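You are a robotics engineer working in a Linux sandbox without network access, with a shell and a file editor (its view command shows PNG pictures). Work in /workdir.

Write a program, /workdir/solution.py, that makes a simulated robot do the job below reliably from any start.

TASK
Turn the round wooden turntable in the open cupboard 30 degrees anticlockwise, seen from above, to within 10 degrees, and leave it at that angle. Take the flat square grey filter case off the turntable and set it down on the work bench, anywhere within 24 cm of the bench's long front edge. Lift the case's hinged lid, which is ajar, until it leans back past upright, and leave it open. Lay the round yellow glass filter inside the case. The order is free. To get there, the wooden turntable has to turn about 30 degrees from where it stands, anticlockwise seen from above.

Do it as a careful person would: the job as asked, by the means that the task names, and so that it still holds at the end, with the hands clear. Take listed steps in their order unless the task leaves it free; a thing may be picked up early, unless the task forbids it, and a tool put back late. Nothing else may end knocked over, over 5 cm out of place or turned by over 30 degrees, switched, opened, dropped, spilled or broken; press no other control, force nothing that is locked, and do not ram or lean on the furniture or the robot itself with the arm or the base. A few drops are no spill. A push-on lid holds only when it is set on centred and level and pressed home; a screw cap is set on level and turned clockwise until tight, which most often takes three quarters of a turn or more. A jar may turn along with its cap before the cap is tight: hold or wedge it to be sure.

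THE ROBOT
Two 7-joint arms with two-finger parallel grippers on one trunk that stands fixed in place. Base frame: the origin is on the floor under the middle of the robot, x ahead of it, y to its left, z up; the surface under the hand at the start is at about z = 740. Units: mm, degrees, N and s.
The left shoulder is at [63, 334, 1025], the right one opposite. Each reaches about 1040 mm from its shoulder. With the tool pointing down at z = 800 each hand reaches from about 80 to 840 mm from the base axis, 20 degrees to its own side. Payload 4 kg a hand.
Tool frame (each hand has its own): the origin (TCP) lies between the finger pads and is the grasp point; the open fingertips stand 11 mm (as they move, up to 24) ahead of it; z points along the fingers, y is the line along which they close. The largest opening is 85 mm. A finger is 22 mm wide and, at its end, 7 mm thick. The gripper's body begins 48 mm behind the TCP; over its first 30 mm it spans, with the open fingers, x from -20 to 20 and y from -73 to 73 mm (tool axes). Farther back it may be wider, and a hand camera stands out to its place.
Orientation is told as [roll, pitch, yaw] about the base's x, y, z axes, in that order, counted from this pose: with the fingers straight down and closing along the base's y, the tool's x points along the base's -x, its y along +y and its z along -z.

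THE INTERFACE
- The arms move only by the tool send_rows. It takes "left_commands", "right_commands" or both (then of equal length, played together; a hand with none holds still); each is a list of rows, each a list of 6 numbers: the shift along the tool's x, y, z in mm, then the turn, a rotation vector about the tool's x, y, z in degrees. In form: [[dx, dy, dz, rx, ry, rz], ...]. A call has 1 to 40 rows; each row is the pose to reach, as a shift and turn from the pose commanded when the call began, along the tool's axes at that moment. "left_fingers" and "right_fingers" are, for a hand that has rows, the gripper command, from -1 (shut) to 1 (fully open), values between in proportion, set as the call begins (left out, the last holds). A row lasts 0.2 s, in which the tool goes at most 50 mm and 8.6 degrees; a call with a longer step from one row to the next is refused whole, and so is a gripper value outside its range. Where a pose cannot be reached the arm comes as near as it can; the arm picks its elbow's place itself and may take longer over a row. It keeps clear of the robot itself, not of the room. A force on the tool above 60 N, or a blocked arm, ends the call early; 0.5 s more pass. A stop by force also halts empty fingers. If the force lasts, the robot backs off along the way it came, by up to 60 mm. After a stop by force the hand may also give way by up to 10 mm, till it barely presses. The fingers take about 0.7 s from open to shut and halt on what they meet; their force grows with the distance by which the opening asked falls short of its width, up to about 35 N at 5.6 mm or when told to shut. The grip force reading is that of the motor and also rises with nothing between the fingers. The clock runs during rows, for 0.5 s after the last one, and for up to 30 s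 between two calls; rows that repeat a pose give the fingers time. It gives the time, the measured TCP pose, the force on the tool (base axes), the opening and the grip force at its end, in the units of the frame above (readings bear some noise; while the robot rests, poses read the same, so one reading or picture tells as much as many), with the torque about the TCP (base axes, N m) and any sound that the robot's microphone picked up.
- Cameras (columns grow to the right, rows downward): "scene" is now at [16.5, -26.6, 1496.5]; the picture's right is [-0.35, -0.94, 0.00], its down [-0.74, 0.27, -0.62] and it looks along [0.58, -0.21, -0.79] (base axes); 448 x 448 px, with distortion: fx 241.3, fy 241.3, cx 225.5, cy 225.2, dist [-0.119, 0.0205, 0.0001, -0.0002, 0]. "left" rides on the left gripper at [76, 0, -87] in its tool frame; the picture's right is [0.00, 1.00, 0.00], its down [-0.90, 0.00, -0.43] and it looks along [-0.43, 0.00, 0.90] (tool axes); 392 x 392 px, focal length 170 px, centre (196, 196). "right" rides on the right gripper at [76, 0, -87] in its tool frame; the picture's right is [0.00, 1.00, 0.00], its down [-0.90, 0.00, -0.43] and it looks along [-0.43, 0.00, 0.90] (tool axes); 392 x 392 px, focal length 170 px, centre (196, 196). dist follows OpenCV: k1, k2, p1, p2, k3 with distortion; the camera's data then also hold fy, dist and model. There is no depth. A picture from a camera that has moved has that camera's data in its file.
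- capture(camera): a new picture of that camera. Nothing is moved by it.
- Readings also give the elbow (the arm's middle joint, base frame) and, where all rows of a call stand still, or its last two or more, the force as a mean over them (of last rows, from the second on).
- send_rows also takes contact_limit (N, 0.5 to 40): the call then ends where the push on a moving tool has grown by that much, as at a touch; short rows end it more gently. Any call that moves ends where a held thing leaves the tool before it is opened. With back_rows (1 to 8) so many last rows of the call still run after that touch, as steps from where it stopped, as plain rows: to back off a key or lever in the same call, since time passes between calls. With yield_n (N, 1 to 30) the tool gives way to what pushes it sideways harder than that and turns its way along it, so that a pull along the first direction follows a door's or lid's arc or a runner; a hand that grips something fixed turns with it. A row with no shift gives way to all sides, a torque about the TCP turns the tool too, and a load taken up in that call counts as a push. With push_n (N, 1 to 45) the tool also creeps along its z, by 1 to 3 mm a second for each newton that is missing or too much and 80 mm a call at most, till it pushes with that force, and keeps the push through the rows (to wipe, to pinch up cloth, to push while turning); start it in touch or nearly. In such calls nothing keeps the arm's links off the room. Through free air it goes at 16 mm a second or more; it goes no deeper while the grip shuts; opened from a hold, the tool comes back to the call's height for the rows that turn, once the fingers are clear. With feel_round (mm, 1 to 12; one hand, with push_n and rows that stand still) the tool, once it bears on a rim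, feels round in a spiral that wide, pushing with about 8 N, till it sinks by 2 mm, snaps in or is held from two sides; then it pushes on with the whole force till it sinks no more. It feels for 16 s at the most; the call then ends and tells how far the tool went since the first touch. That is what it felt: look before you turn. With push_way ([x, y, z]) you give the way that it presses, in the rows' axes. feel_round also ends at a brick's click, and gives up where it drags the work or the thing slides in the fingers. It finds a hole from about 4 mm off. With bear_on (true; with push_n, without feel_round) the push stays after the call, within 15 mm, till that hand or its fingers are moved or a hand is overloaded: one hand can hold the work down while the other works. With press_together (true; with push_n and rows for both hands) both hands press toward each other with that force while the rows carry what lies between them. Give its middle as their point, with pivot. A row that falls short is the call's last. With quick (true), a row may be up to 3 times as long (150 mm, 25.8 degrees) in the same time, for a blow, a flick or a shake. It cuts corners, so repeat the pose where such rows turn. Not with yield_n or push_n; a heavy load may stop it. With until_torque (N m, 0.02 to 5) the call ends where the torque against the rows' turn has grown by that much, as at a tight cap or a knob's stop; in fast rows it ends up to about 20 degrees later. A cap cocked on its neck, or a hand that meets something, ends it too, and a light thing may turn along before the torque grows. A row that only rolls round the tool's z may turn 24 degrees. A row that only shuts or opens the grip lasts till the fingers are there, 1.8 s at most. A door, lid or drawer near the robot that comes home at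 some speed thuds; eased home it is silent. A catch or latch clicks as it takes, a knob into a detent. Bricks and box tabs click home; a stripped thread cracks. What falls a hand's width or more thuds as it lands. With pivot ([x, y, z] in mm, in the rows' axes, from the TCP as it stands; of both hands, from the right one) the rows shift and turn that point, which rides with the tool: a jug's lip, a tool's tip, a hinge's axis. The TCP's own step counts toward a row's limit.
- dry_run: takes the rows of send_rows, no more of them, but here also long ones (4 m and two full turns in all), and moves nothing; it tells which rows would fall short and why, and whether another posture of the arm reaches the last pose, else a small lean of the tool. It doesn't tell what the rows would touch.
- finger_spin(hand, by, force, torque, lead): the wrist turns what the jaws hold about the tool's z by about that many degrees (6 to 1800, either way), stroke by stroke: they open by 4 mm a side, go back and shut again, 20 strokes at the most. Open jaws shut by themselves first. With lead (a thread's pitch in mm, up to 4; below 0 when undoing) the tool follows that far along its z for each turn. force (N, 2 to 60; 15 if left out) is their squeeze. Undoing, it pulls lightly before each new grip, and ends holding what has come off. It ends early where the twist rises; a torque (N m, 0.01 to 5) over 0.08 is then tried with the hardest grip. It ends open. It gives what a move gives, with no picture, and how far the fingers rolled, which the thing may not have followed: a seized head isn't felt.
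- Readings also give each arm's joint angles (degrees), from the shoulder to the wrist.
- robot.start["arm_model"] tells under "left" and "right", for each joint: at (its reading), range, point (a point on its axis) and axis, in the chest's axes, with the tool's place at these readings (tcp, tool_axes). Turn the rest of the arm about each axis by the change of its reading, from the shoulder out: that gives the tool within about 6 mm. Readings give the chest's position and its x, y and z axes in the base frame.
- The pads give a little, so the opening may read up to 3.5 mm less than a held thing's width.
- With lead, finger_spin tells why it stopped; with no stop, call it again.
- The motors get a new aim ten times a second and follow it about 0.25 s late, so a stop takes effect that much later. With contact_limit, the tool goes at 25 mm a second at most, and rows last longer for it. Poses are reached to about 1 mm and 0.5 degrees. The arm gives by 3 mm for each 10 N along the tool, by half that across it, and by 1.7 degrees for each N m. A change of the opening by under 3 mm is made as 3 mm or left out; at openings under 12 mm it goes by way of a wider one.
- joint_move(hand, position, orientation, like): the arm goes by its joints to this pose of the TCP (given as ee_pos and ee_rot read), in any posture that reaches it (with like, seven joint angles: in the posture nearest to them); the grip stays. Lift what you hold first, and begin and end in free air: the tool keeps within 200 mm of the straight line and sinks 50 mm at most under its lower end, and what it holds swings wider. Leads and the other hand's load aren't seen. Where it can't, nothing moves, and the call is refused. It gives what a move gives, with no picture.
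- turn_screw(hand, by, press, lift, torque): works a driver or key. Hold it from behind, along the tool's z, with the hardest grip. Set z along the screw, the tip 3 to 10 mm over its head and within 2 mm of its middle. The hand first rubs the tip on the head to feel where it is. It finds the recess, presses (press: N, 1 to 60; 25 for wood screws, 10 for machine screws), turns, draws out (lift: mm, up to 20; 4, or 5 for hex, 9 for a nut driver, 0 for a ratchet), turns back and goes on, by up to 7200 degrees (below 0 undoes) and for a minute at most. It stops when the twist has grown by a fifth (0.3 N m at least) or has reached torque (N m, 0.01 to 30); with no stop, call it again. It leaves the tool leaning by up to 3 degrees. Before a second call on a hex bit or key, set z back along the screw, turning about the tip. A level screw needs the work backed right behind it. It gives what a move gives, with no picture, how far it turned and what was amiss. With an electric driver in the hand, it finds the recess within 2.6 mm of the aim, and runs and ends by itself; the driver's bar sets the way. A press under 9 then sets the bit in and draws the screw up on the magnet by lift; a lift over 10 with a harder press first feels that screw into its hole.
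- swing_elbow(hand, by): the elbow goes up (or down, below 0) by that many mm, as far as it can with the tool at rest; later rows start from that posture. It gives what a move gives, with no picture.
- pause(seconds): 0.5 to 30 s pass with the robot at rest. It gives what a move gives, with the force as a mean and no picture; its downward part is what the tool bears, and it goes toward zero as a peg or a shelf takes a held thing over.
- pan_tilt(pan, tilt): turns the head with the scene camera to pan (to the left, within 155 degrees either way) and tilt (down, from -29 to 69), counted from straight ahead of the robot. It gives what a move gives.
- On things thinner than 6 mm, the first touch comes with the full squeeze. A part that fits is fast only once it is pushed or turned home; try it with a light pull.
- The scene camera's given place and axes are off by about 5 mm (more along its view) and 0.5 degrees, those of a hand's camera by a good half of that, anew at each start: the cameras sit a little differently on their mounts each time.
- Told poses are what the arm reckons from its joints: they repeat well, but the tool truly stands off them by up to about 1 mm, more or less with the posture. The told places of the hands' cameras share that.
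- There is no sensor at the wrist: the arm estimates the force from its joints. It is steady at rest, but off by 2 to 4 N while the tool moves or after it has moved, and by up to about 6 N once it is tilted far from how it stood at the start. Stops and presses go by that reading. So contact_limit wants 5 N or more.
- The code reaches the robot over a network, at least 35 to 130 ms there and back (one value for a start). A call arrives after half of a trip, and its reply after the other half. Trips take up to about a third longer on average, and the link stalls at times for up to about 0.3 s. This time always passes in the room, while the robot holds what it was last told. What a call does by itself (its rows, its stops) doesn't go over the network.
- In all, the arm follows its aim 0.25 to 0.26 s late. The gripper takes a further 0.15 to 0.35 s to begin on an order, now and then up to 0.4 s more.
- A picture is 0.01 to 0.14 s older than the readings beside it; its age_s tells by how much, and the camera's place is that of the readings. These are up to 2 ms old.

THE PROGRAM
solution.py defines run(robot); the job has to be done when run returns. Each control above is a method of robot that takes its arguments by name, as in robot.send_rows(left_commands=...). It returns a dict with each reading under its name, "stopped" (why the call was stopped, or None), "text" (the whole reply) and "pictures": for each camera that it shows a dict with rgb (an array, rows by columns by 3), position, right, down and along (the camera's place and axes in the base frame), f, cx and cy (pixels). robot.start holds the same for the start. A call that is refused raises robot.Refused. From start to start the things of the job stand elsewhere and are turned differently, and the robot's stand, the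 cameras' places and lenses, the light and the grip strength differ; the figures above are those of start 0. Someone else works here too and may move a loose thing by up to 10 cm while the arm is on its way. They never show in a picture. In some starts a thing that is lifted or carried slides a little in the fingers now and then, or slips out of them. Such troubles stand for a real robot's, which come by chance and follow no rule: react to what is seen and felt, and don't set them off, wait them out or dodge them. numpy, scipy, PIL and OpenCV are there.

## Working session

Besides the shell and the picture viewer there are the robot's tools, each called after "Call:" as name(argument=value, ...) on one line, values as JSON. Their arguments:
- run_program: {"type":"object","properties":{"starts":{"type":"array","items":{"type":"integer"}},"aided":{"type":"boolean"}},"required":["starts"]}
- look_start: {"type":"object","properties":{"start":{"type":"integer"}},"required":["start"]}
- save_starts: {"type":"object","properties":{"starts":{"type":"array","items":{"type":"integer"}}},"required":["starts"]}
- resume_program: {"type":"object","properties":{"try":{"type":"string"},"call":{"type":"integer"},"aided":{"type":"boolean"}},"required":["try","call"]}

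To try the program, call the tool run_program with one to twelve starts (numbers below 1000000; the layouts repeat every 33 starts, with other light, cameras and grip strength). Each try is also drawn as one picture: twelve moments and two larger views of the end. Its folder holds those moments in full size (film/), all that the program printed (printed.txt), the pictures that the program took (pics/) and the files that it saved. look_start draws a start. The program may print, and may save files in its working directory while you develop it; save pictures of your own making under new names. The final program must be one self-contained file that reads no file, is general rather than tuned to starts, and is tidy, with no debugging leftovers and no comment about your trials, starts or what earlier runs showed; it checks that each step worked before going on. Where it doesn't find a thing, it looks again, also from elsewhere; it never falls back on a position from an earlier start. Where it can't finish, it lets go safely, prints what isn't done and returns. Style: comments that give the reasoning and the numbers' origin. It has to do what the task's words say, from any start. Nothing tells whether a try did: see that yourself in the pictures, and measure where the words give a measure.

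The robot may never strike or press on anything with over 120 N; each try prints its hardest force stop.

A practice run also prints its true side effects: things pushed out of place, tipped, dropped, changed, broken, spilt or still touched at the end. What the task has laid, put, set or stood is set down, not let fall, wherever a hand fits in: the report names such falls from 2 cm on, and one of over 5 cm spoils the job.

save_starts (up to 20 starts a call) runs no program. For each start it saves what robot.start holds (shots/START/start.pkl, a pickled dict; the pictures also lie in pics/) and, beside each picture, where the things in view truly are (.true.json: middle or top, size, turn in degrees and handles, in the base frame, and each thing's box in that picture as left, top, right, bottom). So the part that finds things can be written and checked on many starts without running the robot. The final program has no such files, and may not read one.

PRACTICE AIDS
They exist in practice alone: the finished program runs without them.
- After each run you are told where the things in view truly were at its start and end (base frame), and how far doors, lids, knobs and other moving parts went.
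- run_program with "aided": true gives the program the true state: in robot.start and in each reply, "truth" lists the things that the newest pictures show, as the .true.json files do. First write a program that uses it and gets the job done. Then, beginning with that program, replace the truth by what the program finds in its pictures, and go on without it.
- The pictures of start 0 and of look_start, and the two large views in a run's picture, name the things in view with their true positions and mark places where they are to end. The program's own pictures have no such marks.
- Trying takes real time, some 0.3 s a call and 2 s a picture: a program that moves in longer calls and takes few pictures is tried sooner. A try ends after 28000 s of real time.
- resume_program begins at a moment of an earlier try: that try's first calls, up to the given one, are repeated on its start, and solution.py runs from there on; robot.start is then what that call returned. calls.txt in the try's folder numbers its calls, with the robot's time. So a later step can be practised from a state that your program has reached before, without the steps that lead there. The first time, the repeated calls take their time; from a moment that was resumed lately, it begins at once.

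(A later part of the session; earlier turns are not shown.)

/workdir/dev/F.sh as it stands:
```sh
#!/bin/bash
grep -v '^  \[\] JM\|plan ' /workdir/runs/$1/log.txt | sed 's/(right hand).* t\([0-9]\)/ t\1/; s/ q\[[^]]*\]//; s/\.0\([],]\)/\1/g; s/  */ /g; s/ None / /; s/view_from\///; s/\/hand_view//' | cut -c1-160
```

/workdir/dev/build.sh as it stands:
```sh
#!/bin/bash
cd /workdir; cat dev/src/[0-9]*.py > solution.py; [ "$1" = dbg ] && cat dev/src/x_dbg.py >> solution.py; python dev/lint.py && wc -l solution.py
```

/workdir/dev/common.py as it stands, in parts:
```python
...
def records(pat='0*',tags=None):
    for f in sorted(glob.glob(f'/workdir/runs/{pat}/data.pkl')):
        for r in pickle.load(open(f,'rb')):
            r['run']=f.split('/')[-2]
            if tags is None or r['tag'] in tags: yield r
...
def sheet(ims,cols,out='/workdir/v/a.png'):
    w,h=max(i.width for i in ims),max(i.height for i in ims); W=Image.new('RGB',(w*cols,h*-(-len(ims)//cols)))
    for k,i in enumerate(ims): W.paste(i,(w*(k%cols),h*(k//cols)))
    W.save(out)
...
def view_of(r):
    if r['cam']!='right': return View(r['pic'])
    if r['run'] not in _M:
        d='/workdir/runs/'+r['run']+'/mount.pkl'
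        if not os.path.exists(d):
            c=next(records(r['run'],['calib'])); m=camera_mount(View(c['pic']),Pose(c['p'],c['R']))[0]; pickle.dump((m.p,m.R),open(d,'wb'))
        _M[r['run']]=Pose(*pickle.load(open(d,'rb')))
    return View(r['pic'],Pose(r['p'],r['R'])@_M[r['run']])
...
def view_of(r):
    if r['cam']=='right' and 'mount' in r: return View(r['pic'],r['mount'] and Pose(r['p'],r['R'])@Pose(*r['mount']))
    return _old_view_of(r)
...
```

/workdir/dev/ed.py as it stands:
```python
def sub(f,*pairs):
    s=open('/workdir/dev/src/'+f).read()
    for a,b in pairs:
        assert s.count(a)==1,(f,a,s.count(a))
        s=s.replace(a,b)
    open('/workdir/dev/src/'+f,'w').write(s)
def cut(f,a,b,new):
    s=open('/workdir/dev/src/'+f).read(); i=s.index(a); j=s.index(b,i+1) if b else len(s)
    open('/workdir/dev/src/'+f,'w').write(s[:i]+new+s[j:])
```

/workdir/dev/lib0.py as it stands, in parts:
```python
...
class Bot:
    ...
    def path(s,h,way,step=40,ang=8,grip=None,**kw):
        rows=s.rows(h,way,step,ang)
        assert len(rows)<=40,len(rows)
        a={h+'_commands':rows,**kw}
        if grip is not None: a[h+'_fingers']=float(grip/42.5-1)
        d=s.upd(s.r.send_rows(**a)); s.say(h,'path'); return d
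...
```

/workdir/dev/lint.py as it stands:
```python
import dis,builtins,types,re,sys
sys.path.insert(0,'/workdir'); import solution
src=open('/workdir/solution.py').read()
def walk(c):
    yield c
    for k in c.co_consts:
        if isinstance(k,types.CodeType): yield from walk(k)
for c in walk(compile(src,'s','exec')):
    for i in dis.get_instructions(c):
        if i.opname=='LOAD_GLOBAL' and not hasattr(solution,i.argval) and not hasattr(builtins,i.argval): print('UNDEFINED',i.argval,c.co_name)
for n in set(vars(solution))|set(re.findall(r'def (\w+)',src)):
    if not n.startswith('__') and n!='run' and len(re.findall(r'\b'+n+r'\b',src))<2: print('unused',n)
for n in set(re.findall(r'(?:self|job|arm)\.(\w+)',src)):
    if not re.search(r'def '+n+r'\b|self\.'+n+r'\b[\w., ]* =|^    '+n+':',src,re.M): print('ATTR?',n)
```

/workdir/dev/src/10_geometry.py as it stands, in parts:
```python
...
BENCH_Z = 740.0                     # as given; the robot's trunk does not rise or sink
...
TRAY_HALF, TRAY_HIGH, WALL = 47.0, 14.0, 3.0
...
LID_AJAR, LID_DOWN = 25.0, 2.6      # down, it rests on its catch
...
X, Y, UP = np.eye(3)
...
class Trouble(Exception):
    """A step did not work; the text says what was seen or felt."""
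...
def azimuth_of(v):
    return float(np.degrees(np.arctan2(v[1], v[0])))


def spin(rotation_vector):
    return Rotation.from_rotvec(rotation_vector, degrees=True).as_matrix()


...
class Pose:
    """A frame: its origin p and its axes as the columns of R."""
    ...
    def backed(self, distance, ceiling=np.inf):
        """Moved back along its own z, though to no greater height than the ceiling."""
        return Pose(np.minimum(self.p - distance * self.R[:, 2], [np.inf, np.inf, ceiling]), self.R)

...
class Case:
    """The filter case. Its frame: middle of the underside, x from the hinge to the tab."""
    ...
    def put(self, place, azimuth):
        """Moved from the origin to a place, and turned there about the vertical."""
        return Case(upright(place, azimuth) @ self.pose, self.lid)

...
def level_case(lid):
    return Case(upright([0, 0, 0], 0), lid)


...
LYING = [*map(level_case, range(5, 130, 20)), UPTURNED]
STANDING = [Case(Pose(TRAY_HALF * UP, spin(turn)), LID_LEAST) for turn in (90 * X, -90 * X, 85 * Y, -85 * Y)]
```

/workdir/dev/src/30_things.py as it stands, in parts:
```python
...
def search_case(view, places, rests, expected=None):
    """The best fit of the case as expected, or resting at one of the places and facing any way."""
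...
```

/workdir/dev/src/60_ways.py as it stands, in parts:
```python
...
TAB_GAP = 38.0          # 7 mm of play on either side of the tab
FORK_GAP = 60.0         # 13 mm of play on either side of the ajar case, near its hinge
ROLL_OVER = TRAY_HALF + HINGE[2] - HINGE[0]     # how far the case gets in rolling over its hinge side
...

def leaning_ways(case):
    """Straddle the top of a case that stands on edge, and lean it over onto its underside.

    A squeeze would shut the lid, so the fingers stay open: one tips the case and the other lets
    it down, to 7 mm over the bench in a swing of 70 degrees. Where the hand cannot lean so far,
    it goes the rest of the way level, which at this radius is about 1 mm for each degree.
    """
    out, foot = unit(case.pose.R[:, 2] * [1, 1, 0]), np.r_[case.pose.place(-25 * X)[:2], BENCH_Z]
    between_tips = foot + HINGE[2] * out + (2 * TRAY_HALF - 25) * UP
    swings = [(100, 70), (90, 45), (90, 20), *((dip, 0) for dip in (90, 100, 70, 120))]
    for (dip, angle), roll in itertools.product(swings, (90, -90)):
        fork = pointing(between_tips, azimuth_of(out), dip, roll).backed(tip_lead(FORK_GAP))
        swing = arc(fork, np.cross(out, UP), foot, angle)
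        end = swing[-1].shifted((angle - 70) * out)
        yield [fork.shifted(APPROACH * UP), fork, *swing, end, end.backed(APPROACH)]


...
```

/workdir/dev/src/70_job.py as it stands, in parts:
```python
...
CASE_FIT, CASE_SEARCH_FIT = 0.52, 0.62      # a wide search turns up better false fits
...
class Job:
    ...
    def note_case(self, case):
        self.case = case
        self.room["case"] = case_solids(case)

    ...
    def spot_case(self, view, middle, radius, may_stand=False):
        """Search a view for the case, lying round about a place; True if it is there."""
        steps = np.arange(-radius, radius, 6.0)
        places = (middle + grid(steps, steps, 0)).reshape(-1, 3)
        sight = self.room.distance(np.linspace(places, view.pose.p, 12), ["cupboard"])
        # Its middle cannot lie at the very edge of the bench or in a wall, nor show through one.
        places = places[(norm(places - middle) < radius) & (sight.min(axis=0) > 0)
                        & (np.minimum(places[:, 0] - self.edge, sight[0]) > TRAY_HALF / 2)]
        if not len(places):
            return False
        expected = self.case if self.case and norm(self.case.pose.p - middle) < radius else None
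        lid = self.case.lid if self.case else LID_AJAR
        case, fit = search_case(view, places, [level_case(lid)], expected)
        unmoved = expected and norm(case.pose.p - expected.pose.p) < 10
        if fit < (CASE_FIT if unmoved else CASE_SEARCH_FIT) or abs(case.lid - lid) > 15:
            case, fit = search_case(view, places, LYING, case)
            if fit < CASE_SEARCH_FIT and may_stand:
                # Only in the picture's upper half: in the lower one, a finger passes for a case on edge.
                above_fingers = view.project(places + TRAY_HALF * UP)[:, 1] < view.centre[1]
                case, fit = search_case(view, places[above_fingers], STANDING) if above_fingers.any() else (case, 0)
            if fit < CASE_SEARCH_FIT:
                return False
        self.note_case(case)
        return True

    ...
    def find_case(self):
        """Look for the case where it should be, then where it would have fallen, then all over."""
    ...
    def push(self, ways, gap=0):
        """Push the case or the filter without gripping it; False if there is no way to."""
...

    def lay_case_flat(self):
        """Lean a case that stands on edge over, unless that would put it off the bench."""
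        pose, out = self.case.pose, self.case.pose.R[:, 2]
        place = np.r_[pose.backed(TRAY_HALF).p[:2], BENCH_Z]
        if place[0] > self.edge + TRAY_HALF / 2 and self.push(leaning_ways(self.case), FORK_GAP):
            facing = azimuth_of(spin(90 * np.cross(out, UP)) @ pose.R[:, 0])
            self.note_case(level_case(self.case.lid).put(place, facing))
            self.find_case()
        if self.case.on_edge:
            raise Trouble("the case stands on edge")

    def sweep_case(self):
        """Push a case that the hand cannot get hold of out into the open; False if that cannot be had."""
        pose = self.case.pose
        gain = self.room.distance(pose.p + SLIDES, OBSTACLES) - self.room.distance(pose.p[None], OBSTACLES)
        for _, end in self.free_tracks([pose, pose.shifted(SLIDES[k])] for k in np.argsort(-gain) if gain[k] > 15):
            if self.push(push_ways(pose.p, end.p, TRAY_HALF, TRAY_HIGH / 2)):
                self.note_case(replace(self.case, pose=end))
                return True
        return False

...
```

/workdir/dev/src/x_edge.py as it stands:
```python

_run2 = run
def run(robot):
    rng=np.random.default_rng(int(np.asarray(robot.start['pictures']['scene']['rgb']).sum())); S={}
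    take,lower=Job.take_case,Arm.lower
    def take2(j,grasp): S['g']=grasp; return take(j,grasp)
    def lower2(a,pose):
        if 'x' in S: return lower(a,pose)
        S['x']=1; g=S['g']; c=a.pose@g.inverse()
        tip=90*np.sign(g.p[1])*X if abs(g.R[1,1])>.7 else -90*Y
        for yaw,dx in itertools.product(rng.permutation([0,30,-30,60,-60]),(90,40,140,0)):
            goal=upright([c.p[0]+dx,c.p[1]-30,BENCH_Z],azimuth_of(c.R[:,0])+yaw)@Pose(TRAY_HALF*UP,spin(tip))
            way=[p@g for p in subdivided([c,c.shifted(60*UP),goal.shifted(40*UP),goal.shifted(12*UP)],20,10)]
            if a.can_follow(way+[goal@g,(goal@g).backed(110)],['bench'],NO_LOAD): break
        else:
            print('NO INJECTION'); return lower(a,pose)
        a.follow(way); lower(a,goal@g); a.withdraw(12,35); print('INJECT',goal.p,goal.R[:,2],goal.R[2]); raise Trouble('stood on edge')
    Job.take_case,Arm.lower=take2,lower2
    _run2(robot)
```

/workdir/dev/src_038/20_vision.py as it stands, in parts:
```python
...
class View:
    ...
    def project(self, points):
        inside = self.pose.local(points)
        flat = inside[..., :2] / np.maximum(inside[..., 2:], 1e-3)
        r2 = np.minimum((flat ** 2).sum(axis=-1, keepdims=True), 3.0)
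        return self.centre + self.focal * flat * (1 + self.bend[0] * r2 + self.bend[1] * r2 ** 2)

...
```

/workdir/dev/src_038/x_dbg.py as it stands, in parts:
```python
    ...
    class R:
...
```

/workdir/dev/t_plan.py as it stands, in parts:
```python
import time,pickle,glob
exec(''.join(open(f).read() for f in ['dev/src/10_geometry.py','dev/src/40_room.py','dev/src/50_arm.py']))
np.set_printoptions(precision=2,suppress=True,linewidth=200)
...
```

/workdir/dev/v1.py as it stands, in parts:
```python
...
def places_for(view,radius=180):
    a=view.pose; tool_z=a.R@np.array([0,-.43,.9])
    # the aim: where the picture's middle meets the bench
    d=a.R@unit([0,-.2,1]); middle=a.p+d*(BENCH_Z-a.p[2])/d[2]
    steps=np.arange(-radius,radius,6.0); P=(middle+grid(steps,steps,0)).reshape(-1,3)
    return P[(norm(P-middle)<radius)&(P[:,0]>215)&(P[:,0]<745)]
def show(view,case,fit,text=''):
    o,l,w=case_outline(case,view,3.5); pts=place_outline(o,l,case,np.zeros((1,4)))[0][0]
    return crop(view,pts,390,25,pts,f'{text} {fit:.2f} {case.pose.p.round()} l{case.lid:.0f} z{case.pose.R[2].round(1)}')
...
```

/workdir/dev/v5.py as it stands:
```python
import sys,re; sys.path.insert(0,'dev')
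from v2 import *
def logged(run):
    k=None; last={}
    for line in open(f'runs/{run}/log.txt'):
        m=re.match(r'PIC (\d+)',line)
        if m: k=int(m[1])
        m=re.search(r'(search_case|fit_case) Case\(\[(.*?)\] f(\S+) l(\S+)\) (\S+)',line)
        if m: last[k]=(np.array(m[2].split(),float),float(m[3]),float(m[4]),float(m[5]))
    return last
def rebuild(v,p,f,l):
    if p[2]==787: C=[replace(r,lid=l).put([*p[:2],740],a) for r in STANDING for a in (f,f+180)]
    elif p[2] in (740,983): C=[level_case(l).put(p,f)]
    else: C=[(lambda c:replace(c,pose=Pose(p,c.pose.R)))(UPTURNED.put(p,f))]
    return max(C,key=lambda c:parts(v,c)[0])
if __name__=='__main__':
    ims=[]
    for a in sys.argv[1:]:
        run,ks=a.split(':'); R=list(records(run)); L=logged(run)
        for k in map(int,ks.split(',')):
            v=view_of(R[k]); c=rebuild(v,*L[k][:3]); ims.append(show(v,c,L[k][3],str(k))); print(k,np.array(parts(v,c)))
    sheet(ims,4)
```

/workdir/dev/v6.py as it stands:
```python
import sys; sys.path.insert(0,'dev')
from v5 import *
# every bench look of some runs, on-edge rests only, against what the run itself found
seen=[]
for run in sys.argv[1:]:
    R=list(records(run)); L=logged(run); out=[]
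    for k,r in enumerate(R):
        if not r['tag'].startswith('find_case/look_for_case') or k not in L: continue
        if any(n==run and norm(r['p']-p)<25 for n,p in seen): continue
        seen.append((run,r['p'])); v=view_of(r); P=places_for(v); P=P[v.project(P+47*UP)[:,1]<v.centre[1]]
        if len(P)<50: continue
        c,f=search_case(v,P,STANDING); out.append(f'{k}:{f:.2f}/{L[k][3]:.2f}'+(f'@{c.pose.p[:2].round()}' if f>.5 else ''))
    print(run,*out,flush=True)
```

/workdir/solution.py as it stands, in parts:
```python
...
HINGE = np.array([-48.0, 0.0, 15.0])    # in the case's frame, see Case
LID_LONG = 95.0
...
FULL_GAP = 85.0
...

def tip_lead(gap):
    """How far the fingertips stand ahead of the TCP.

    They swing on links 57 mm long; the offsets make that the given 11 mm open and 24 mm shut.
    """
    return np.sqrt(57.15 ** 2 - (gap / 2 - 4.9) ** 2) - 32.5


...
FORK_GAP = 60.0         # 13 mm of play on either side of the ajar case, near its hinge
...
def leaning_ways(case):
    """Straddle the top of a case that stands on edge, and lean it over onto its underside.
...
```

```bash
cd /workdir && cat > dev/v7.py <<'E'
import sys; sys.path.insert(0,'dev')
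from v5 import *
ims=[]
for a in sys.argv[1:]:
    run,ks=a.split(':'); R=list(records(run))
    for k in map(int,ks.split(',')):
        v=view_of(R[k]); P=places_for(v); P=P[v.project(P+47*UP)[:,1]<v.centre[1]]
        c,f=search_case(v,P,STANDING); ims.append(show(v,c,f,str(k))); print(k,{a:R[k]['truth'].get('grey filter case',{}).get(a) for a in('centre','tilt')})
sheet(ims,4)
E
python dev/v7.py 032_start23:10,12 042_start23:15,44
```

```text
10 {'centre': [487.0, -330.0, 787.0], 'tilt': 90}
12 {'centre': [487.0, -330.0, 787.0], 'tilt': 90}
15 {'centre': [383.0, -559.0, 788.0], 'tilt': 86}
44 {'centre': [383.0, -559.0, 788.0], 'tilt': 86}
```

View /workdir/v/a.png

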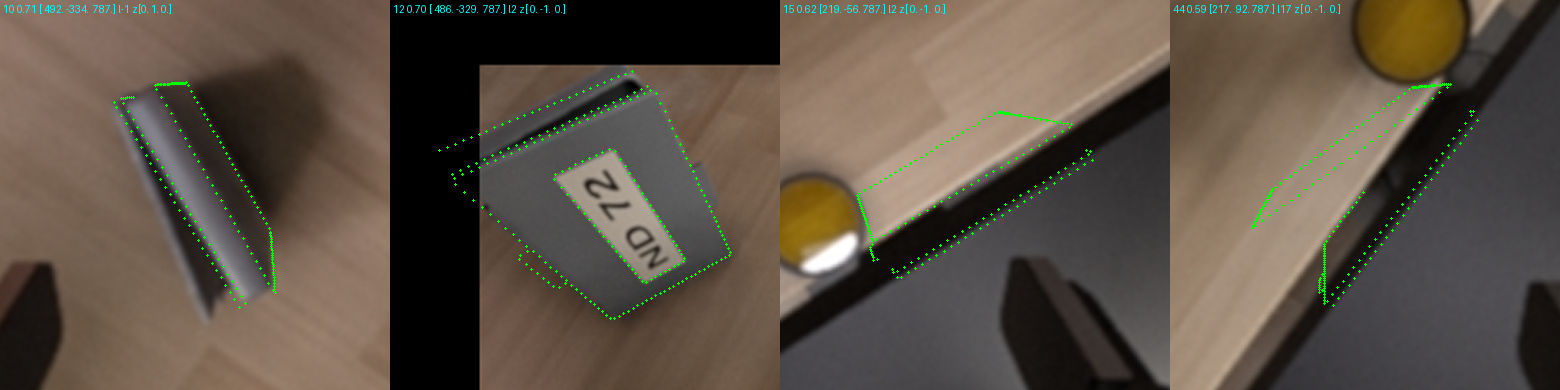

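```bash
cd /workdir && python - <<'E'
import sys; sys.path.insert(0,'dev')
from ed import *
cut('10_geometry.py','STANDING = [',None,'''STANDING = [Case(Pose(TRAY_HALF * UP, spin(turn)), lid)
            for turn in (90 * X, -90 * X, 85 * Y, -85 * Y) for lid in (LID_AJAR / 3, LID_AJAR)]


''')
cut('70_job.py','            if fit < CASE_SEARCH_FIT and may_stand','            if fit < CASE_SEARCH_FIT:\n','''            # The bench's edge looks much like a standing case, which there could not be laid flat anyway.
            inland = places[places[:, 0] > self.edge + 2 * TRAY_HALF]
            if fit < CASE_SEARCH_FIT and may_stand and len(inland):
                case, fit = search_case(view, inland, STANDING)
''')
cut('70_job.py','    def lay_case_flat','    def sweep_case','''    def lay_case_flat(self):
        """Lean a case that stands on edge over, and see how it lies then."""
        pose = self.case.pose
        if self.push(leaning_ways(self.case), FORK_GAP):
            facing = azimuth_of(spin(90 * np.cross(pose.R[:, 2], UP)) @ pose.R[:, 0])
            self.note_case(level_case(self.case.lid).put([*pose.backed(TRAY_HALF).p[:2], BENCH_Z], facing))
            self.find_case()
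        if self.case.on_edge:
            raise Trouble("the case stands on edge")

''')
E
dev/build.sh; awk 'length>118' solution.py
sed -i 's/P=P\[v.project(P+47\*UP)\[:,1\]<v.centre\[1\]\]/P=P[P[:,0]>284]/' dev/v2.py dev/v6.py dev/v7.py
export OMP_NUM_THREADS=1 OPENBLAS_NUM_THREADS=1; (python dev/v2.py false | awk '{printf "%s/%s:%s ",$1,$2,$3}'; echo ) > /tmp/f.txt & python dev/v6.py 042_start23 032_start23; wait; cat /tmp/f.txt
```

```text
ATTR? pop
ATTR? get
1737 solution.py
042_start23 7:0.79/0.50@[ 373. -560.] 8:0.70/0.50@[ 374. -563.] 9:0.57/0.68@[364. -91.] 10:0.19/0.25 11:0.55/0.65@[311.  64.] 12:0.27/0.29 13:0.17/0.54 14:0.35/0.35 15:0.14/0.65 17:0.50/0.58@[333. 148.] 19:0.39/0.40 21:0.21/0.26 22:0.34/0.60 25:0.12/0.29 28:0.47/0.31 29:0.51/0.29@[ 487. -248.] 32:0.50/0.32@[290.  62.] 33:0.31/0.40 38:0.27/0.27 39:0.11/0.40 43:0.14/0.48 44:0.14/0.32
032_start23 7:0.26/0.30 8:0.38/0.30 9:0.51/0.31@[ 486. -247.] 10:0.71/0.49@[ 483. -327.] 11:0.26/0.48 12:0.71/0.33@[ 487. -330.] 13:0.23/0.37 14:0.36/0.47 23:0.37/0.59 24:0.28/0.23
181/053:0.63 181/056:0.4 181/061:0.26 181/066:0.78 181/071:0.26 181/077:0.26 181/084:0.3 181/087:0.3 181/100:0.65 181/103:0.44 181/108:0.26 181/113:0.61 181/119:0.25 181/125:0.26 181/132:0.34 181/135:0.32 181/147:0.26 181/150:0.34 181/154:0.32 176/051:0.31 176/057:0.45 176/060:0.5 176/066:0.25 176/069:0.35 176/073:0.25 176/076:0.35 
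```

```bash
cd /workdir && dev/build.sh dbg; cat dev/src/x_edge.py >> solution.py
```

```text
ATTR? pop
ATTR? get
1793 solution.py
```

Call:
run_program(starts=[23,15,31,32], aided=true)

```text
start 23: the program ran to its end; ended at 800 s after 186 calls; force stops 0; side effects: filter case tipped; picture: runs/043_start23/film.png
truly, at the start (base frame, mm): wooden turntable middle [910.0, -190.0, 973.0], turned to -0.0 degrees (shut 0.0, open 360.0); grey filter case middle [848.0, -123.0, 990.0], turned -4.0 degrees; bench front strip top [315.0, 0.0, 740.0], turned -90.0 degrees; grey filter case lid middle [848.0, -118.0, 1020.0], turned to 24.6 degrees (shut 0.0, open 125.0); yellow filter middle [221.0, 22.0, 743.0], turned 169.0 degrees; grey filter case top [848.0, -122.0, 986.0], turned -4.0 degrees; wide-angle lens front cap middle [482.0, 68.0, 841.0], turned -70.0 degrees; wide-angle lens focus ring middle [482.0, 68.0, 804.0], turned to 0.0 degrees (shut 0.0, open 120.0); wide-angle lens middle [482.0, 68.0, 792.0], turned -70.0 degrees; reportage lens front cap middle [572.0, 0.0, 829.0], turned -82.0 degrees
truly, at the end (base frame, mm): wooden turntable middle [910.0, -190.0, 973.0], turned to 29.1 degrees (shut 0.0, open 360.0); grey filter case middle [326.0, -589.0, 788.0], turned -61.0 degrees; bench front strip top [315.0, 0.0, 740.0], turned -90.0 degrees; grey filter case lid middle [351.0, -575.0, 786.0], turned to 22.4 degrees (shut 0.0, open 125.0); yellow filter middle [221.0, 22.0, 743.0], turned 169.0 degrees; grey filter case top [323.0, -591.0, 787.0], turned -61.0 degrees; ultra-wide lens front cap middle [480.0, -70.0, 799.0], turned -115.0 degrees; ultra-wide lens focus ring middle [480.0, -70.0, 787.0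], turned to 0.0 degrees (shut 0.0, open 120.0); ultra-wide lens middle [480.0, -70.0, 771.0], turned -115.0 degrees; ultra-wide lens aperture ring middle [480.0, -70.0, 760.0], turned to 0.0 degrees (shut 0.0, open 51.0); right cupboard door middle [646.0, -455.0, 990.0], turned to 128.0 degrees (shut 0.0, open 128.0); wide-angle lens front cap middle [482.0, 68.0, 841.0], turned -70.0 degrees; reportage lens front cap middle [572.0, 0.0, 829.0], turned -82.0 degrees; wide-angle lens focus ring middle [482.0, 68.0, 804.0], turned to 0.0 degrees (shut 0.0, open 120.0); reportage lens focus ring middle [572.0, 0.0, 799.0], turned to 0.0 degrees (shut 0.0, open 120.0); wide-angle lens middle [482.0, 68.0, 792.0], turned -70.0 degrees
truly, parts that move: wooden turntable turns from 0 (shut) to 360 (open) degrees: -0 at the start, -0 to 29.1 on the way, 29.1 at the end; grey filter case lid turns from 0 (shut) to 125 (open) degrees: 24.6 at the start, 21.2 to 24.6 on the way, 22.4 at the end; wide-angle lens focus ring turns from 0 (shut) to 120 (open) degrees: 0 at the start, 0 to 0 on the way, 0 at the end; right cupboard door turns from 0 (shut) to 128 (open) degrees: 128 at the start, 128 to 128 on the way, 128 at the end; cupboard wing latch turns from 0 (shut) to 90 (open) degrees: 90 at the start, 90 to 90 on the way, 90 at the end; portrait lens focus ring turns from 0 (shut) to 120 (open) degrees: 0 at the start, 0 to 0 on the way, 0 at the end; ultra-wide lens focus ring turns from 0 (shut) to 120 (open) degrees: 0 at the start, 0 to 0 on the way, 0 at the end; telephoto lens aperture ring turns from 0 (shut) to 51 (open) degrees: 0 at the start, 0 to 0 on the way, 0 at the end
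INJECT [ 378.1 -560.6  787. ] [0.9 0.5 0. ] [1. 0. 0.]
setting the case on the bench: stood on edge
setting the case on the bench: the case stands on edge
setting the case on the bench: the case stands on edge
setting the case on the bench: the case stands on edge
setting the case on the bench: the case stands on edge
setting the case on the bench: the case stands on edge
Not done: setting the case on the bench, opening the lid, laying the filter in the case

start 15: the program ran to its end; ended at 243 s after 116 calls; force stops 0; side effects: none; picture: runs/043_start15/film.png
truly, at the start (base frame, mm): wooden turntable middle [910.0, -190.0, 973.0], turned to -0.0 degrees (shut 0.0, open 360.0); grey filter case middle [854.0, -118.0, 990.0], turned -72.0 degrees; bench front strip top [315.0, 0.0, 740.0], turned -90.0 degrees; grey filter case lid middle [859.0, -117.0, 1020.0], turned to 24.6 degrees (shut 0.0, open 125.0); yellow filter middle [321.0, 82.0, 743.0], turned -117.0 degrees; grey filter case top [855.0, -118.0, 986.0], turned -72.0 degrees; wide-angle lens front cap middle [482.0, 68.0, 841.0], turned -70.0 degrees; cupboard wing latch middle [540.0, -545.0, 1172.0], turned to 90.0 degrees (shut 0.0, open 90.0); wide-angle lens focus ring middle [482.0, 68.0, 804.0], turned to 0.0 degrees (shut 0.0, open 120.0); wide-angle lens middle [482.0, 68.0, 792.0], turned -70.0 degrees
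truly, at the end (base frame, mm): wooden turntable middle [910.0, -190.0, 973.0], turned to 29.3 degrees (shut 0.0, open 360.0); grey filter case middle [347.0, -256.0, 747.0], turned -165.0 degrees; bench front strip top [315.0, 0.0, 740.0], turned -90.0 degrees; grey filter case lid middle [367.0, -326.0, 797.0], turned to 118.3 degrees (shut 0.0, open 125.0); yellow filter middle [348.0, -257.0, 747.0], turned -120.0 degrees; grey filter case top [348.0, -256.0, 743.0], turned -165.0 degrees; ultra-wide lens front cap middle [480.0, -70.0, 799.0], turned -115.0 degrees; ultra-wide lens focus ring middle [480.0, -70.0, 787.0], turned to 0.0 degrees (shut 0.0, open 120.0); ultra-wide lens middle [480.0, -70.0, 771.0], turned -115.0 degrees; ultra-wide lens aperture ring middle [480.0, -70.0, 760.0], turned to 0.0 degrees (shut 0.0, open 51.0); right cupboard door middle [646.0, -455.0, 990.0], turned to 128.0 degrees (shut 0.0, open 128.0); wide-angle lens front cap middle [482.0, 68.0, 841.0], turned -70.0 degrees; reportage lens front cap middle [572.0, 0.0, 829.0], turned -82.0 degrees; wide-angle lens focus ring middle [482.0, 68.0, 804.0], turned to 0.0 degrees (shut 0.0, open 120.0); reportage lens focus ring middle [572.0, 0.0, 799.0], turned to 0.0 degrees (shut 0.0, open 120.0); wide-angle lens middle [482.0, 68.0, 792.0], turned -70.0 degrees
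truly, parts that move: wooden turntable turns from 0 (shut) to 360 (open) degrees: -0 at the start, -0 to 29.3 on the way, 29.3 at the end; grey filter case lid turns from 0 (shut) to 125 (open) degrees: 24.6 at the start, 23 to 118.3 on the way, 118.3 at the end; cupboard wing latch turns from 0 (shut) to 90 (open) degrees: 90 at the start, 90 to 90 on the way, 90 at the end; wide-angle lens focus ring turns from 0 (shut) to 120 (open) degrees: 0 at the start, 0 to 0 on the way, 0 at the end; right cupboard door turns from 0 (shut) to 128 (open) degrees: 128 at the start, 128 to 128 on the way, 128 at the end; telephoto lens aperture ring turns from 0 (shut) to 51 (open) degrees: 0 at the start, 0 to 0 on the way, 0 at the end; telephoto lens focus ring turns from 0 (shut) to 120 (open) degrees: 0 at the start, 0 to 0 on the way, 0 at the end; ultra-wide lens focus ring turns from 0 (shut) to 120 (open) degrees: 0 at the start, 0 to 0 on the way, 0 at the end
NO INJECTION
laying the filter in the case: the filter is no longer where it was
Done: turntable at 29 degrees, lid at 120 degrees.

start 31: the program ran to its end; ended at 417 s after 169 calls; force stops 0; side effects: none; picture: runs/043_start31/film.png
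truly, at the start (base frame, mm): wooden turntable middle [960.0, -190.0, 973.0], turned to -0.0 degrees (shut 0.0, open 360.0); grey filter case middle [896.0, -121.0, 990.0], turned -85.0 degrees; bench front strip top [365.0, 0.0, 740.0], turned -90.0 degrees; grey filter case lid middle [901.0, -121.0, 1020.0], turned to 24.6 degrees (shut 0.0, open 125.0); yellow filter middle [405.0, 62.0, 743.0], turned -3.0 degrees; grey filter case top [897.0, -121.0, 986.0], turned -85.0 degrees; wide-angle lens front cap middle [532.0, 68.0, 841.0], turned -70.0 degrees; wide-angle lens focus ring middle [532.0, 68.0, 804.0], turned to 0.0 degrees (shut 0.0, open 120.0)
truly, at the end (base frame, mm): wooden turntable middle [960.0, -189.0, 973.0], turned to 30.1 degrees (shut 0.0, open 360.0); grey filter case middle [406.0, -262.0, 747.0], turned -180.0 degrees; bench front strip top [365.0, 0.0, 740.0], turned -90.0 degrees; grey filter case lid middle [406.0, -335.0, 798.0], turned to 118.1 degrees (shut 0.0, open 125.0); yellow filter middle [406.0, -263.0, 747.0], turned -3.0 degrees; grey filter case top [406.0, -263.0, 743.0], turned -180.0 degrees; ultra-wide lens front cap middle [530.0, -70.0, 799.0], turned -115.0 degrees; ultra-wide lens focus ring middle [530.0, -70.0, 787.0], turned to 0.0 degrees (shut 0.0, open 120.0); ultra-wide lens middle [530.0, -70.0, 771.0], turned -115.0 degrees; ultra-wide lens aperture ring middle [530.0, -70.0, 760.0], turned to 0.0 degrees (shut 0.0, open 51.0); right cupboard door middle [696.0, -455.0, 990.0], turned to 128.0 degrees (shut 0.0, open 128.0); wide-angle lens front cap middle [532.0, 68.0, 841.0], turned -70.0 degrees; reportage lens front cap middle [622.0, 0.0, 829.0], turned -82.0 degrees; wide-angle lens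 focus ring middle [532.0, 68.0, 804.0], turned to 0.0 degrees (shut 0.0, open 120.0); reportage lens focus ring middle [622.0, 0.0, 799.0], turned to 0.0 degrees (shut 0.0, open 120.0); wide-angle lens middle [532.0, 68.0, 792.0], turned -70.0 degrees
truly, parts that move: wooden turntable turns from 0 (shut) to 360 (open) degrees: -0 at the start, -0 to 30.1 on the way, 30.1 at the end; grey filter case lid turns from 0 (shut) to 125 (open) degrees: 24.6 at the start, 18.4 to 118.4 on the way, 118.1 at the end; wide-angle lens focus ring turns from 0 (shut) to 120 (open) degrees: 0 at the start, 0 to 0 on the way, 0 at the end; right cupboard door turns from 0 (shut) to 128 (open) degrees: 128 at the start, 128 to 128 on the way, 128 at the end; cupboard wing latch turns from 0 (shut) to 90 (open) degrees: 90 at the start, 90 to 90 on the way, 90 at the end; ultra-wide lens focus ring turns from 0 (shut) to 120 (open) degrees: 0 at the start, 0 to 0 on the way, 0 at the end; left cupboard door turns from 0 (shut) to 125 (open) degrees: 0 at the start, 0 to 0 on the way, 0 at the end; macro lens aperture ring turns from 0 (shut) to 60 (open) degrees: 0 at the start, 0 to 0 on the way, 0 at the end
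INJECT [ 483.7 -290.7  787. ] [-1.   0.3  0. ] [ 0. -1.  0.]
setting the case on the bench: stood on edge
setting the case on the bench: the case is no longer where it was
Done: turntable at 29 degrees, lid at 120 degrees.

start 32: the program ran to its end; ended at 274 s after 108 calls; force stops 0; side effects: none; picture: runs/043_start32/film.png
truly, at the start (base frame, mm): wooden turntable middle [910.0, -190.0, 973.0], turned to -0.0 degrees (shut 0.0, open 360.0); grey filter case middle [844.0, -119.0, 990.0], turned -56.0 degrees; bench front strip top [315.0, 0.0, 740.0], turned -90.0 degrees; grey filter case lid middle [848.0, -116.0, 1020.0], turned to 24.6 degrees (shut 0.0, open 125.0); yellow filter middle [360.0, 64.0, 743.0], turned 110.0 degrees; grey filter case top [845.0, -118.0, 986.0], turned -56.0 degrees; wide-angle lens front cap middle [482.0, 68.0, 841.0], turned -70.0 degrees; cupboard wing latch middle [540.0, -545.0, 1172.0], turned to 90.0 degrees (shut 0.0, open 90.0)
truly, at the end (base frame, mm): wooden turntable middle [910.0, -190.0, 973.0], turned to 29.0 degrees (shut 0.0, open 360.0); grey filter case middle [334.0, -530.0, 747.0], turned -120.0 degrees; bench front strip top [315.0, 0.0, 740.0], turned -90.0 degrees; grey filter case lid middle [397.0, -567.0, 797.0], turned to 118.8 degrees (shut 0.0, open 125.0); yellow filter middle [335.0, -531.0, 747.0], turned 109.0 degrees; grey filter case top [334.0, -530.0, 743.0], turned -120.0 degrees; ultra-wide lens front cap middle [480.0, -70.0, 799.0], turned -115.0 degrees; ultra-wide lens focus ring middle [480.0, -70.0, 787.0], turned to 0.0 degrees (shut 0.0, open 120.0); ultra-wide lens middle [480.0, -70.0, 771.0], turned -115.0 degrees; ultra-wide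 lens aperture ring middle [480.0, -70.0, 760.0], turned to 0.0 degrees (shut 0.0, open 51.0); right cupboard door middle [646.0, -455.0, 990.0], turned to 128.0 degrees (shut 0.0, open 128.0); wide-angle lens front cap middle [482.0, 68.0, 841.0], turned -70.0 degrees; reportage lens front cap middle [572.0, 0.0, 829.0], turned -82.0 degrees; wide-angle lens focus ring middle [482.0, 68.0, 804.0], turned to 0.0 degrees (shut 0.0, open 120.0); reportage lens focus ring middle [572.0, 0.0, 799.0], turned to 0.0 degrees (shut 0.0, open 120.0); wide-angle lens middle [482.0, 68.0, 792.0], turned -70.0 degrees
truly, parts that move: wooden turntable turns from 0 (shut) to 360 (open) degrees: -0 at the start, -0 to 29 on the way, 29 at the end; grey filter case lid turns from 0 (shut) to 125 (open) degrees: 24.6 at the start, 22.8 to 118.8 on the way, 118.8 at the end; cupboard wing latch turns from 0 (shut) to 90 (open) degrees: 90 at the start, 90 to 90 on the way, 90 at the end; right cupboard door turns from 0 (shut) to 128 (open) degrees: 128 at the start, 128 to 128 on the way, 128 at the end; telephoto lens aperture ring turns from 0 (shut) to 51 (open) degrees: 0 at the start, 0 to 0 on the way, 0 at the end; telephoto lens focus ring turns from 0 (shut) to 120 (open) degrees: 0 at the start, 0 to 0 on the way, 0 at the end; portrait lens focus ring turns from 0 (shut) to 120 (open) degrees: 0 at the start, 0 to 0 on the way, 0 at the end; macro lens aperture ring turns from 0 (shut) to 60 (open) degrees: 0 at the start, 0 to 0 on the way, 0 at the end
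NO INJECTION
Done: turntable at 29 degrees, lid at 118 degrees.
```

```bash
cd /workdir && dev/F.sh 043_start23 | sed -n '/INJECT/,$p' | grep -v travel | sed 's/\[\[910[^]]*\], [0-9.]*\]//; s/\[\[221.*//' | head -32
```

```text
INJECT [ 378.1 -560.6 787. ] [0.9 0.5 0. ] [1. 0. 0.]
 [37] feel t123.0 [ 382.5 -482.8 834.2] gap 14.8 F[0.9, -1, -0.4] 
 [37] feel t124.5 [ 380.7 -407.1 833.7] gap 14.8 F[1.4, -2.1, 0.7] 
setting the case on the bench: stood on edge
 [37] feel t126.3 [ 380.7 -407.4 833.6] gap 85.1 F[1.4, -2, 0.7] 
PIC 7 find_case/look_for_case  [[380, -559, 788], -64, 86] [21.8] 
 [41] search_case Case([ 419.6 -543.2 740. ] f26.8 l61.8) 0.37 
 [56] search_case Case([ 419.6 -543.2 740. ] f26.8 l61.8) 0.37 
 [70] search_case Case([ 374.1 -564.5 787. ] f26.2 l23.0) 0.80 
PIC 8 find_case/look_for_case  [[380, -559, 788], -64, 86] [21.8] 
 [75] search_case Case([ 352.8 -578.2 740. ] f-152.2 l108.6) 0.52 
 [93] search_case Case([ 357.1 -577.5 740. ] f-152.7 l106.1) 0.58 
 [107] search_case Case([ 374.1 -561.9 787. ] f-152.9 l22.1) 0.72 
 [108] feel t215.2 [ 423.6 -473.7 829.5] gap 60.0 F[0.4, -2, 1.9] 
 [108] feel stopped in row 12 t225.0 [ 393.3 -552. 859.4] gap 60.0 F[-1.1, 0.4, 1.3] 
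 [108] feel t225.8 [ 392. -552. 859.2] gap 60.0 F[-0.3, 0.6, 1.6] 
 [108] feel t227.3 [ 403.5 -546. 933.6] gap 60.0 F[-0.9, -1, 2.2] 
 [108] feel t228.7 [ 403.5 -546. 933.3] gap 85.1 F[-0.9, -1.1, 2.2] 
PIC 9 find_case/look_for_case  [[368, -565, 788], -62, 86] [21.9] 
 [111] search_case Case([ 408.6 -551.8 740. ] f-152.8 l2.6) 0.33 
 [126] search_case Case([ 410. -554.3 740. ] f27.1 l72.9) 0.43 
 [138] search_case Case([ 360.7 -568.2 787. ] f26.6 l56.0) 0.75 
PIC 10 find_case/look_for_case  [[368, -565, 788], -62, 86] [21.9] 
 [142] search_case Case([ 335.8 -585.8 740. ] f-151.9 l68.8) 0.37 
 [160] search_case Case([ 344.6 -583.4 740. ] f-151.3 l106.5) 0.57 
 [174] search_case Case([ 361.7 -567.7 787. ] f-151.7 l22.2) 0.73 
setting the case on the bench: the case stands on edge
PIC 11 find_case/look_for_case  [[368, -565, 788], -62, 86] [21.9] 
 [177] search_case Case([ 361.9 -569.2 787. ] f-152.1 l23.1) 0.61 
PIC 12 find_case/look_for_case  [[368, -565, 788], -62, 86] [21.9] 
 [181] search_case Case([ 360.7 -569.1 787. ] f-153.3 l22.2) 0.76 
 [181] feel t326.8 [ 314.7 -662. 829.1] gap 60.0 F[-0.3, 0.4, 0.6] 
```

```bash
cd /workdir && python - <<'E'
import sys; sys.path.insert(0,'dev')
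from ed import *
sub('60_ways.py',('FORK_GAP = 60.0         # 13 mm of play on either side of the ajar case, near its hinge','FORK_PLAY = 15.0        # on either side of a standing case, whose place is seen to about 8 mm'),
('def leaning_ways(case):','''def fork_gap(case):
    """The opening that straddles a standing case: 35 mm from its hinge, or at its tab if that is on top."""
    from_hinge = LID_LONG if case.pose.R[2, 0] > 0.5 else 35
    return min(HINGE[2] + from_hinge * np.sin(np.radians(case.lid)) + 2 * FORK_PLAY, FULL_GAP)


def leaning_ways(case, gap):'''),
('foot + HINGE[2] * out +','foot + (gap / 2 - FORK_PLAY) * out +'),('tip_lead(FORK_GAP)','tip_lead(gap)'))
sub('70_job.py',('''        pose = self.case.pose
        if self.push(leaning_ways(self.case), FORK_GAP):''','''        pose, gap = self.case.pose, fork_gap(self.case)
        if self.push(leaning_ways(self.case, gap), gap):'''))
E
dev/build.sh dbg; cat dev/src/x_edge.py >> solution.py; dev/F.sh 043_start31 | sed -n '/INJECT/,$p' | grep "PIC\|Case\|setting\|stopped" | sed 's/\[\[960[^]]*\], [0-9.]*\]//; s/\[\[405, 62.*//' | head -22
```

```text
ATTR? get
ATTR? pop
1799 solution.py
setting the case on the bench: stood on edge
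PIC 7 find_case/look_for_case  [[479, -288, 787], -15, 90] [24.4] 
 [16] search_case Case([ 446.6 -286.9 740. ] f165.0 l47.1) 0.21 
 [34] search_case Case([ 452.8 -282.2 740. ] f-14.9 l43.8) 0.31 
 [52] search_case Case([ 480.5 -287.8 787. ] f164.0 l76.3) 0.68 
PIC 8 find_case/look_for_case  [[479, -288, 787], -15, 90] [24.4] 
 [56] search_case Case([ 481.9 -288.1 787. ] f164.7 l74.7) 0.27 
 [72] search_case Case([ 481.9 -288.1 787. ] f164.6 l74.7) 0.27 
 [89] search_case Case([ 486.4 -287.1 787. ] f74.5 l26.5) 0.77 
PIC 9 find_case/look_for_case  [[514, -295, 747], 165, 0] [18.5] 
 [92] search_case Case([ 512.6 -295.1 740. ] f75.3 l17.4) 0.76 
PIC 10 find_case/look_for_case  [[514, -295, 747], 165, 0] [18.5] 
 [96] search_case Case([ 512.8 -295.9 740. ] f76.0 l18.7) 0.67 
PIC 11 straighten_case/cc2/confirm_case  [[514, -295, 747], 165, 0] [18.5] 
 [98] fit_case Case([ 513.1 -295.1 740. ] f75.5 l13.0) 0.87 
PIC 12 find_case/look_for_case  [[406, -258, 747], -180, 0] [35] 
 [101] search_case Case([ 405.6 -258.4 740. ] f90.5 l34.7) 0.80 
PIC 13 find_case/look_for_case  [[406, -258, 747], -180, 0] [35] 
 [105] search_case Case([ 405.6 -260. 740. ] f90.2 l34.8) 0.67 
 [106] plan_carrying Case([ 405.6 -260. 740. ] f90.2 l34.8) Plan([ 359.8 -146.7 795.3] z[ 0. -0.9 -0.5] sp18) 
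PIC 14 take_case/cc2/confirm_case  [[406, -258, 747], -180, 0] [35] 
 [106] fit_case Case([ 404.8 -259.5 740. ] f89.9 l34.9) 0.75 
```

Call:
run_program(starts=[23,14], aided=true)

```text
start 23: the program ran to its end; ended at 522 s after 228 calls; force stops 0; side effects: none; picture: runs/044_start23/film.png
truly, at the start (base frame, mm): wooden turntable middle [910.0, -190.0, 973.0], turned to -0.0 degrees (shut 0.0, open 360.0); grey filter case middle [848.0, -123.0, 990.0], turned -4.0 degrees; bench front strip top [315.0, 0.0, 740.0], turned -90.0 degrees; grey filter case lid middle [848.0, -118.0, 1020.0], turned to 24.6 degrees (shut 0.0, open 125.0); yellow filter middle [221.0, 22.0, 743.0], turned 169.0 degrees; grey filter case top [848.0, -122.0, 986.0], turned -4.0 degrees; wide-angle lens front cap middle [482.0, 68.0, 841.0], turned -70.0 degrees; wide-angle lens focus ring middle [482.0, 68.0, 804.0], turned to 0.0 degrees (shut 0.0, open 120.0); wide-angle lens middle [482.0, 68.0, 792.0], turned -70.0 degrees; reportage lens front cap middle [572.0, 0.0, 829.0], turned -82.0 degrees
truly, at the end (base frame, mm): wooden turntable middle [910.0, -190.0, 973.0], turned to 29.0 degrees (shut 0.0, open 360.0); grey filter case middle [354.0, -255.0, 747.0], turned 180.0 degrees; bench front strip top [315.0, 0.0, 740.0], turned -90.0 degrees; grey filter case lid middle [354.0, -329.0, 797.0], turned to 118.3 degrees (shut 0.0, open 125.0); yellow filter middle [353.0, -258.0, 747.0], turned 173.0 degrees; grey filter case top [354.0, -256.0, 743.0], turned 180.0 degrees; ultra-wide lens front cap middle [480.0, -70.0, 799.0], turned -115.0 degrees; ultra-wide lens focus ring middle [480.0, -70.0, 787.0], turned to 0.0 degrees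 (shut 0.0, open 120.0); ultra-wide lens middle [480.0, -70.0, 771.0], turned -115.0 degrees; ultra-wide lens aperture ring middle [480.0, -70.0, 760.0], turned to 0.0 degrees (shut 0.0, open 51.0); right cupboard door middle [646.0, -455.0, 990.0], turned to 128.0 degrees (shut 0.0, open 128.0); wide-angle lens front cap middle [482.0, 68.0, 841.0], turned -70.0 degrees; cupboard wing latch middle [540.0, -545.0, 1172.0], turned to 90.0 degrees (shut 0.0, open 90.0); reportage lens front cap middle [572.0, 0.0, 829.0], turned -82.0 degrees; wide-angle lens focus ring middle [482.0, 68.0, 804.0], turned to 0.0 degrees (shut 0.0, open 120.0); reportage lens focus ring middle [572.0, 0.0, 799.0], turned to 0.0 degrees (shut 0.0, open 120.0)
truly, parts that move: wooden turntable turns from 0 (shut) to 360 (open) degrees: -0 at the start, -0 to 29.1 on the way, 29 at the end; grey filter case lid turns from 0 (shut) to 125 (open) degrees: 24.6 at the start, 2.6 to 118.4 on the way, 118.3 at the end; wide-angle lens focus ring turns from 0 (shut) to 120 (open) degrees: 0 at the start, 0 to 0 on the way, 0 at the end; right cupboard door turns from 0 (shut) to 128 (open) degrees: 128 at the start, 128 to 128 on the way, 128 at the end; cupboard wing latch turns from 0 (shut) to 90 (open) degrees: 90 at the start, 90 to 90 on the way, 90 at the end; portrait lens focus ring turns from 0 (shut) to 120 (open) degrees: 0 at the start, 0 to 0 on the way, 0 at the end; ultra-wide lens focus ring turns from 0 (shut) to 120 (open) degrees: 0 at the start, 0 to 0 on the way, 0 at the end; telephoto lens aperture ring turns from 0 (shut) to 51 (open) degrees: 0 at the start, 0 to 0 on the way, 0 at the end
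setting the case on the bench: stopped in row 16 (right hand): the held thing left the tool; the commanded pose is now the measured one
setting the case on the bench: the case's lid is down
setting the case on the bench: the case is no longer where it was
NO INJECTION
Done: turntable at 29 degrees, lid at 122 degrees.

start 14: the program ran to its end; ended at 702 s after 212 calls; force stops 0; side effects: none; picture: runs/044_start14/film.png
truly, at the start (base frame, mm): wooden turntable middle [910.0, -190.0, 973.0], turned to -0.0 degrees (shut 0.0, open 360.0); grey filter case middle [822.0, -103.0, 990.0], turned -81.0 degrees; bench front strip top [315.0, 0.0, 740.0], turned -90.0 degrees; grey filter case lid middle [827.0, -103.0, 1020.0], turned to 24.6 degrees (shut 0.0, open 125.0); yellow filter middle [327.0, 82.0, 743.0], turned -137.0 degrees; grey filter case top [823.0, -103.0, 986.0], turned -81.0 degrees; wide-angle lens front cap middle [482.0, 68.0, 841.0], turned -70.0 degrees; wide-angle lens focus ring middle [482.0, 68.0, 804.0], turned to 0.0 degrees (shut 0.0, open 120.0); wide-angle lens middle [482.0, 68.0, 792.0], turned -70.0 degrees; cupboard wing latch middle [540.0, -545.0, 1172.0], turned to 90.0 degrees (shut 0.0, open 90.0); reportage lens front cap middle [572.0, 0.0, 829.0], turned -82.0 degrees; ultra-wide lens front cap middle [480.0, -70.0, 799.0], turned -115.0 degrees
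truly, at the end (base frame, mm): wooden turntable middle [910.0, -190.0, 973.0], turned to 28.9 degrees (shut 0.0, open 360.0); grey filter case middle [356.0, -258.0, 747.0], turned 179.0 degrees; bench front strip top [315.0, 0.0, 740.0], turned -90.0 degrees; grey filter case lid middle [355.0, -331.0, 797.0], turned to 118.6 degrees (shut 0.0, open 125.0); yellow filter middle [356.0, -261.0, 747.0], turned -137.0 degrees; grey filter case top [356.0, -259.0, 743.0], turned 179.0 degrees; ultra-wide lens front cap middle [480.0, -70.0, 799.0], turned -115.0 degrees; ultra-wide lens focus ring middle [480.0, -70.0, 787.0], turned to 0.0 degrees (shut 0.0, open 120.0); ultra-wide lens middle [480.0, -70.0, 771.0], turned -115.0 degrees; ultra-wide lens aperture ring middle [480.0, -70.0, 760.0], turned to 0.0 degrees (shut 0.0, open 51.0); right cupboard door middle [646.0, -455.0, 990.0], turned to 128.0 degrees (shut 0.0, open 128.0); wide-angle lens front cap middle [482.0, 68.0, 841.0], turned -70.0 degrees; reportage lens front cap middle [572.0, 0.0, 829.0], turned -82.0 degrees; wide-angle lens focus ring middle [482.0, 68.0, 804.0], turned to 0.0 degrees (shut 0.0, open 120.0); reportage lens focus ring middle [572.0, 0.0, 799.0], turned to 0.0 degrees (shut 0.0, open 120.0); wide-angle lens middle [482.0, 68.0, 792.0], turned -70.0 degrees
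truly, parts that move: wooden turntable turns from 0 (shut) to 360 (open) degrees: -0 at the start, -0 to 28.9 on the way, 28.9 at the end; grey filter case lid turns from 0 (shut) to 125 (open) degrees: 24.6 at the start, 22 to 118.6 on the way, 118.6 at the end; wide-angle lens focus ring turns from 0 (shut) to 120 (open) degrees: 0 at the start, 0 to 0 on the way, 0 at the end; cupboard wing latch turns from 0 (shut) to 90 (open) degrees: 90 at the start, 90 to 90 on the way, 90 at the end; right cupboard door turns from 0 (shut) to 128 (open) degrees: 128 at the start, 128 to 128 on the way, 128 at the end; telephoto lens aperture ring turns from 0 (shut) to 51 (open) degrees: 0 at the start, 0 to 0 on the way, 0 at the end; ultra-wide lens focus ring turns from 0 (shut) to 120 (open) degrees: 0 at the start, 0 to 0 on the way, 0 at the end; telephoto lens focus ring turns from 0 (shut) to 120 (open) degrees: 0 at the start, 0 to 0 on the way, 0 at the end
setting the case on the bench: stopped in row 5 (right hand): the held thing left the tool; the commanded pose is now the measured one
INJECT [ 397.3 -289.7  787. ] [0.5 0.9 0. ] [0. 1. 0.]
setting the case on the bench: stood on edge
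setting the case on the bench: the case is no longer where it was
Done: turntable at 28 degrees, lid at 123 degrees.
```

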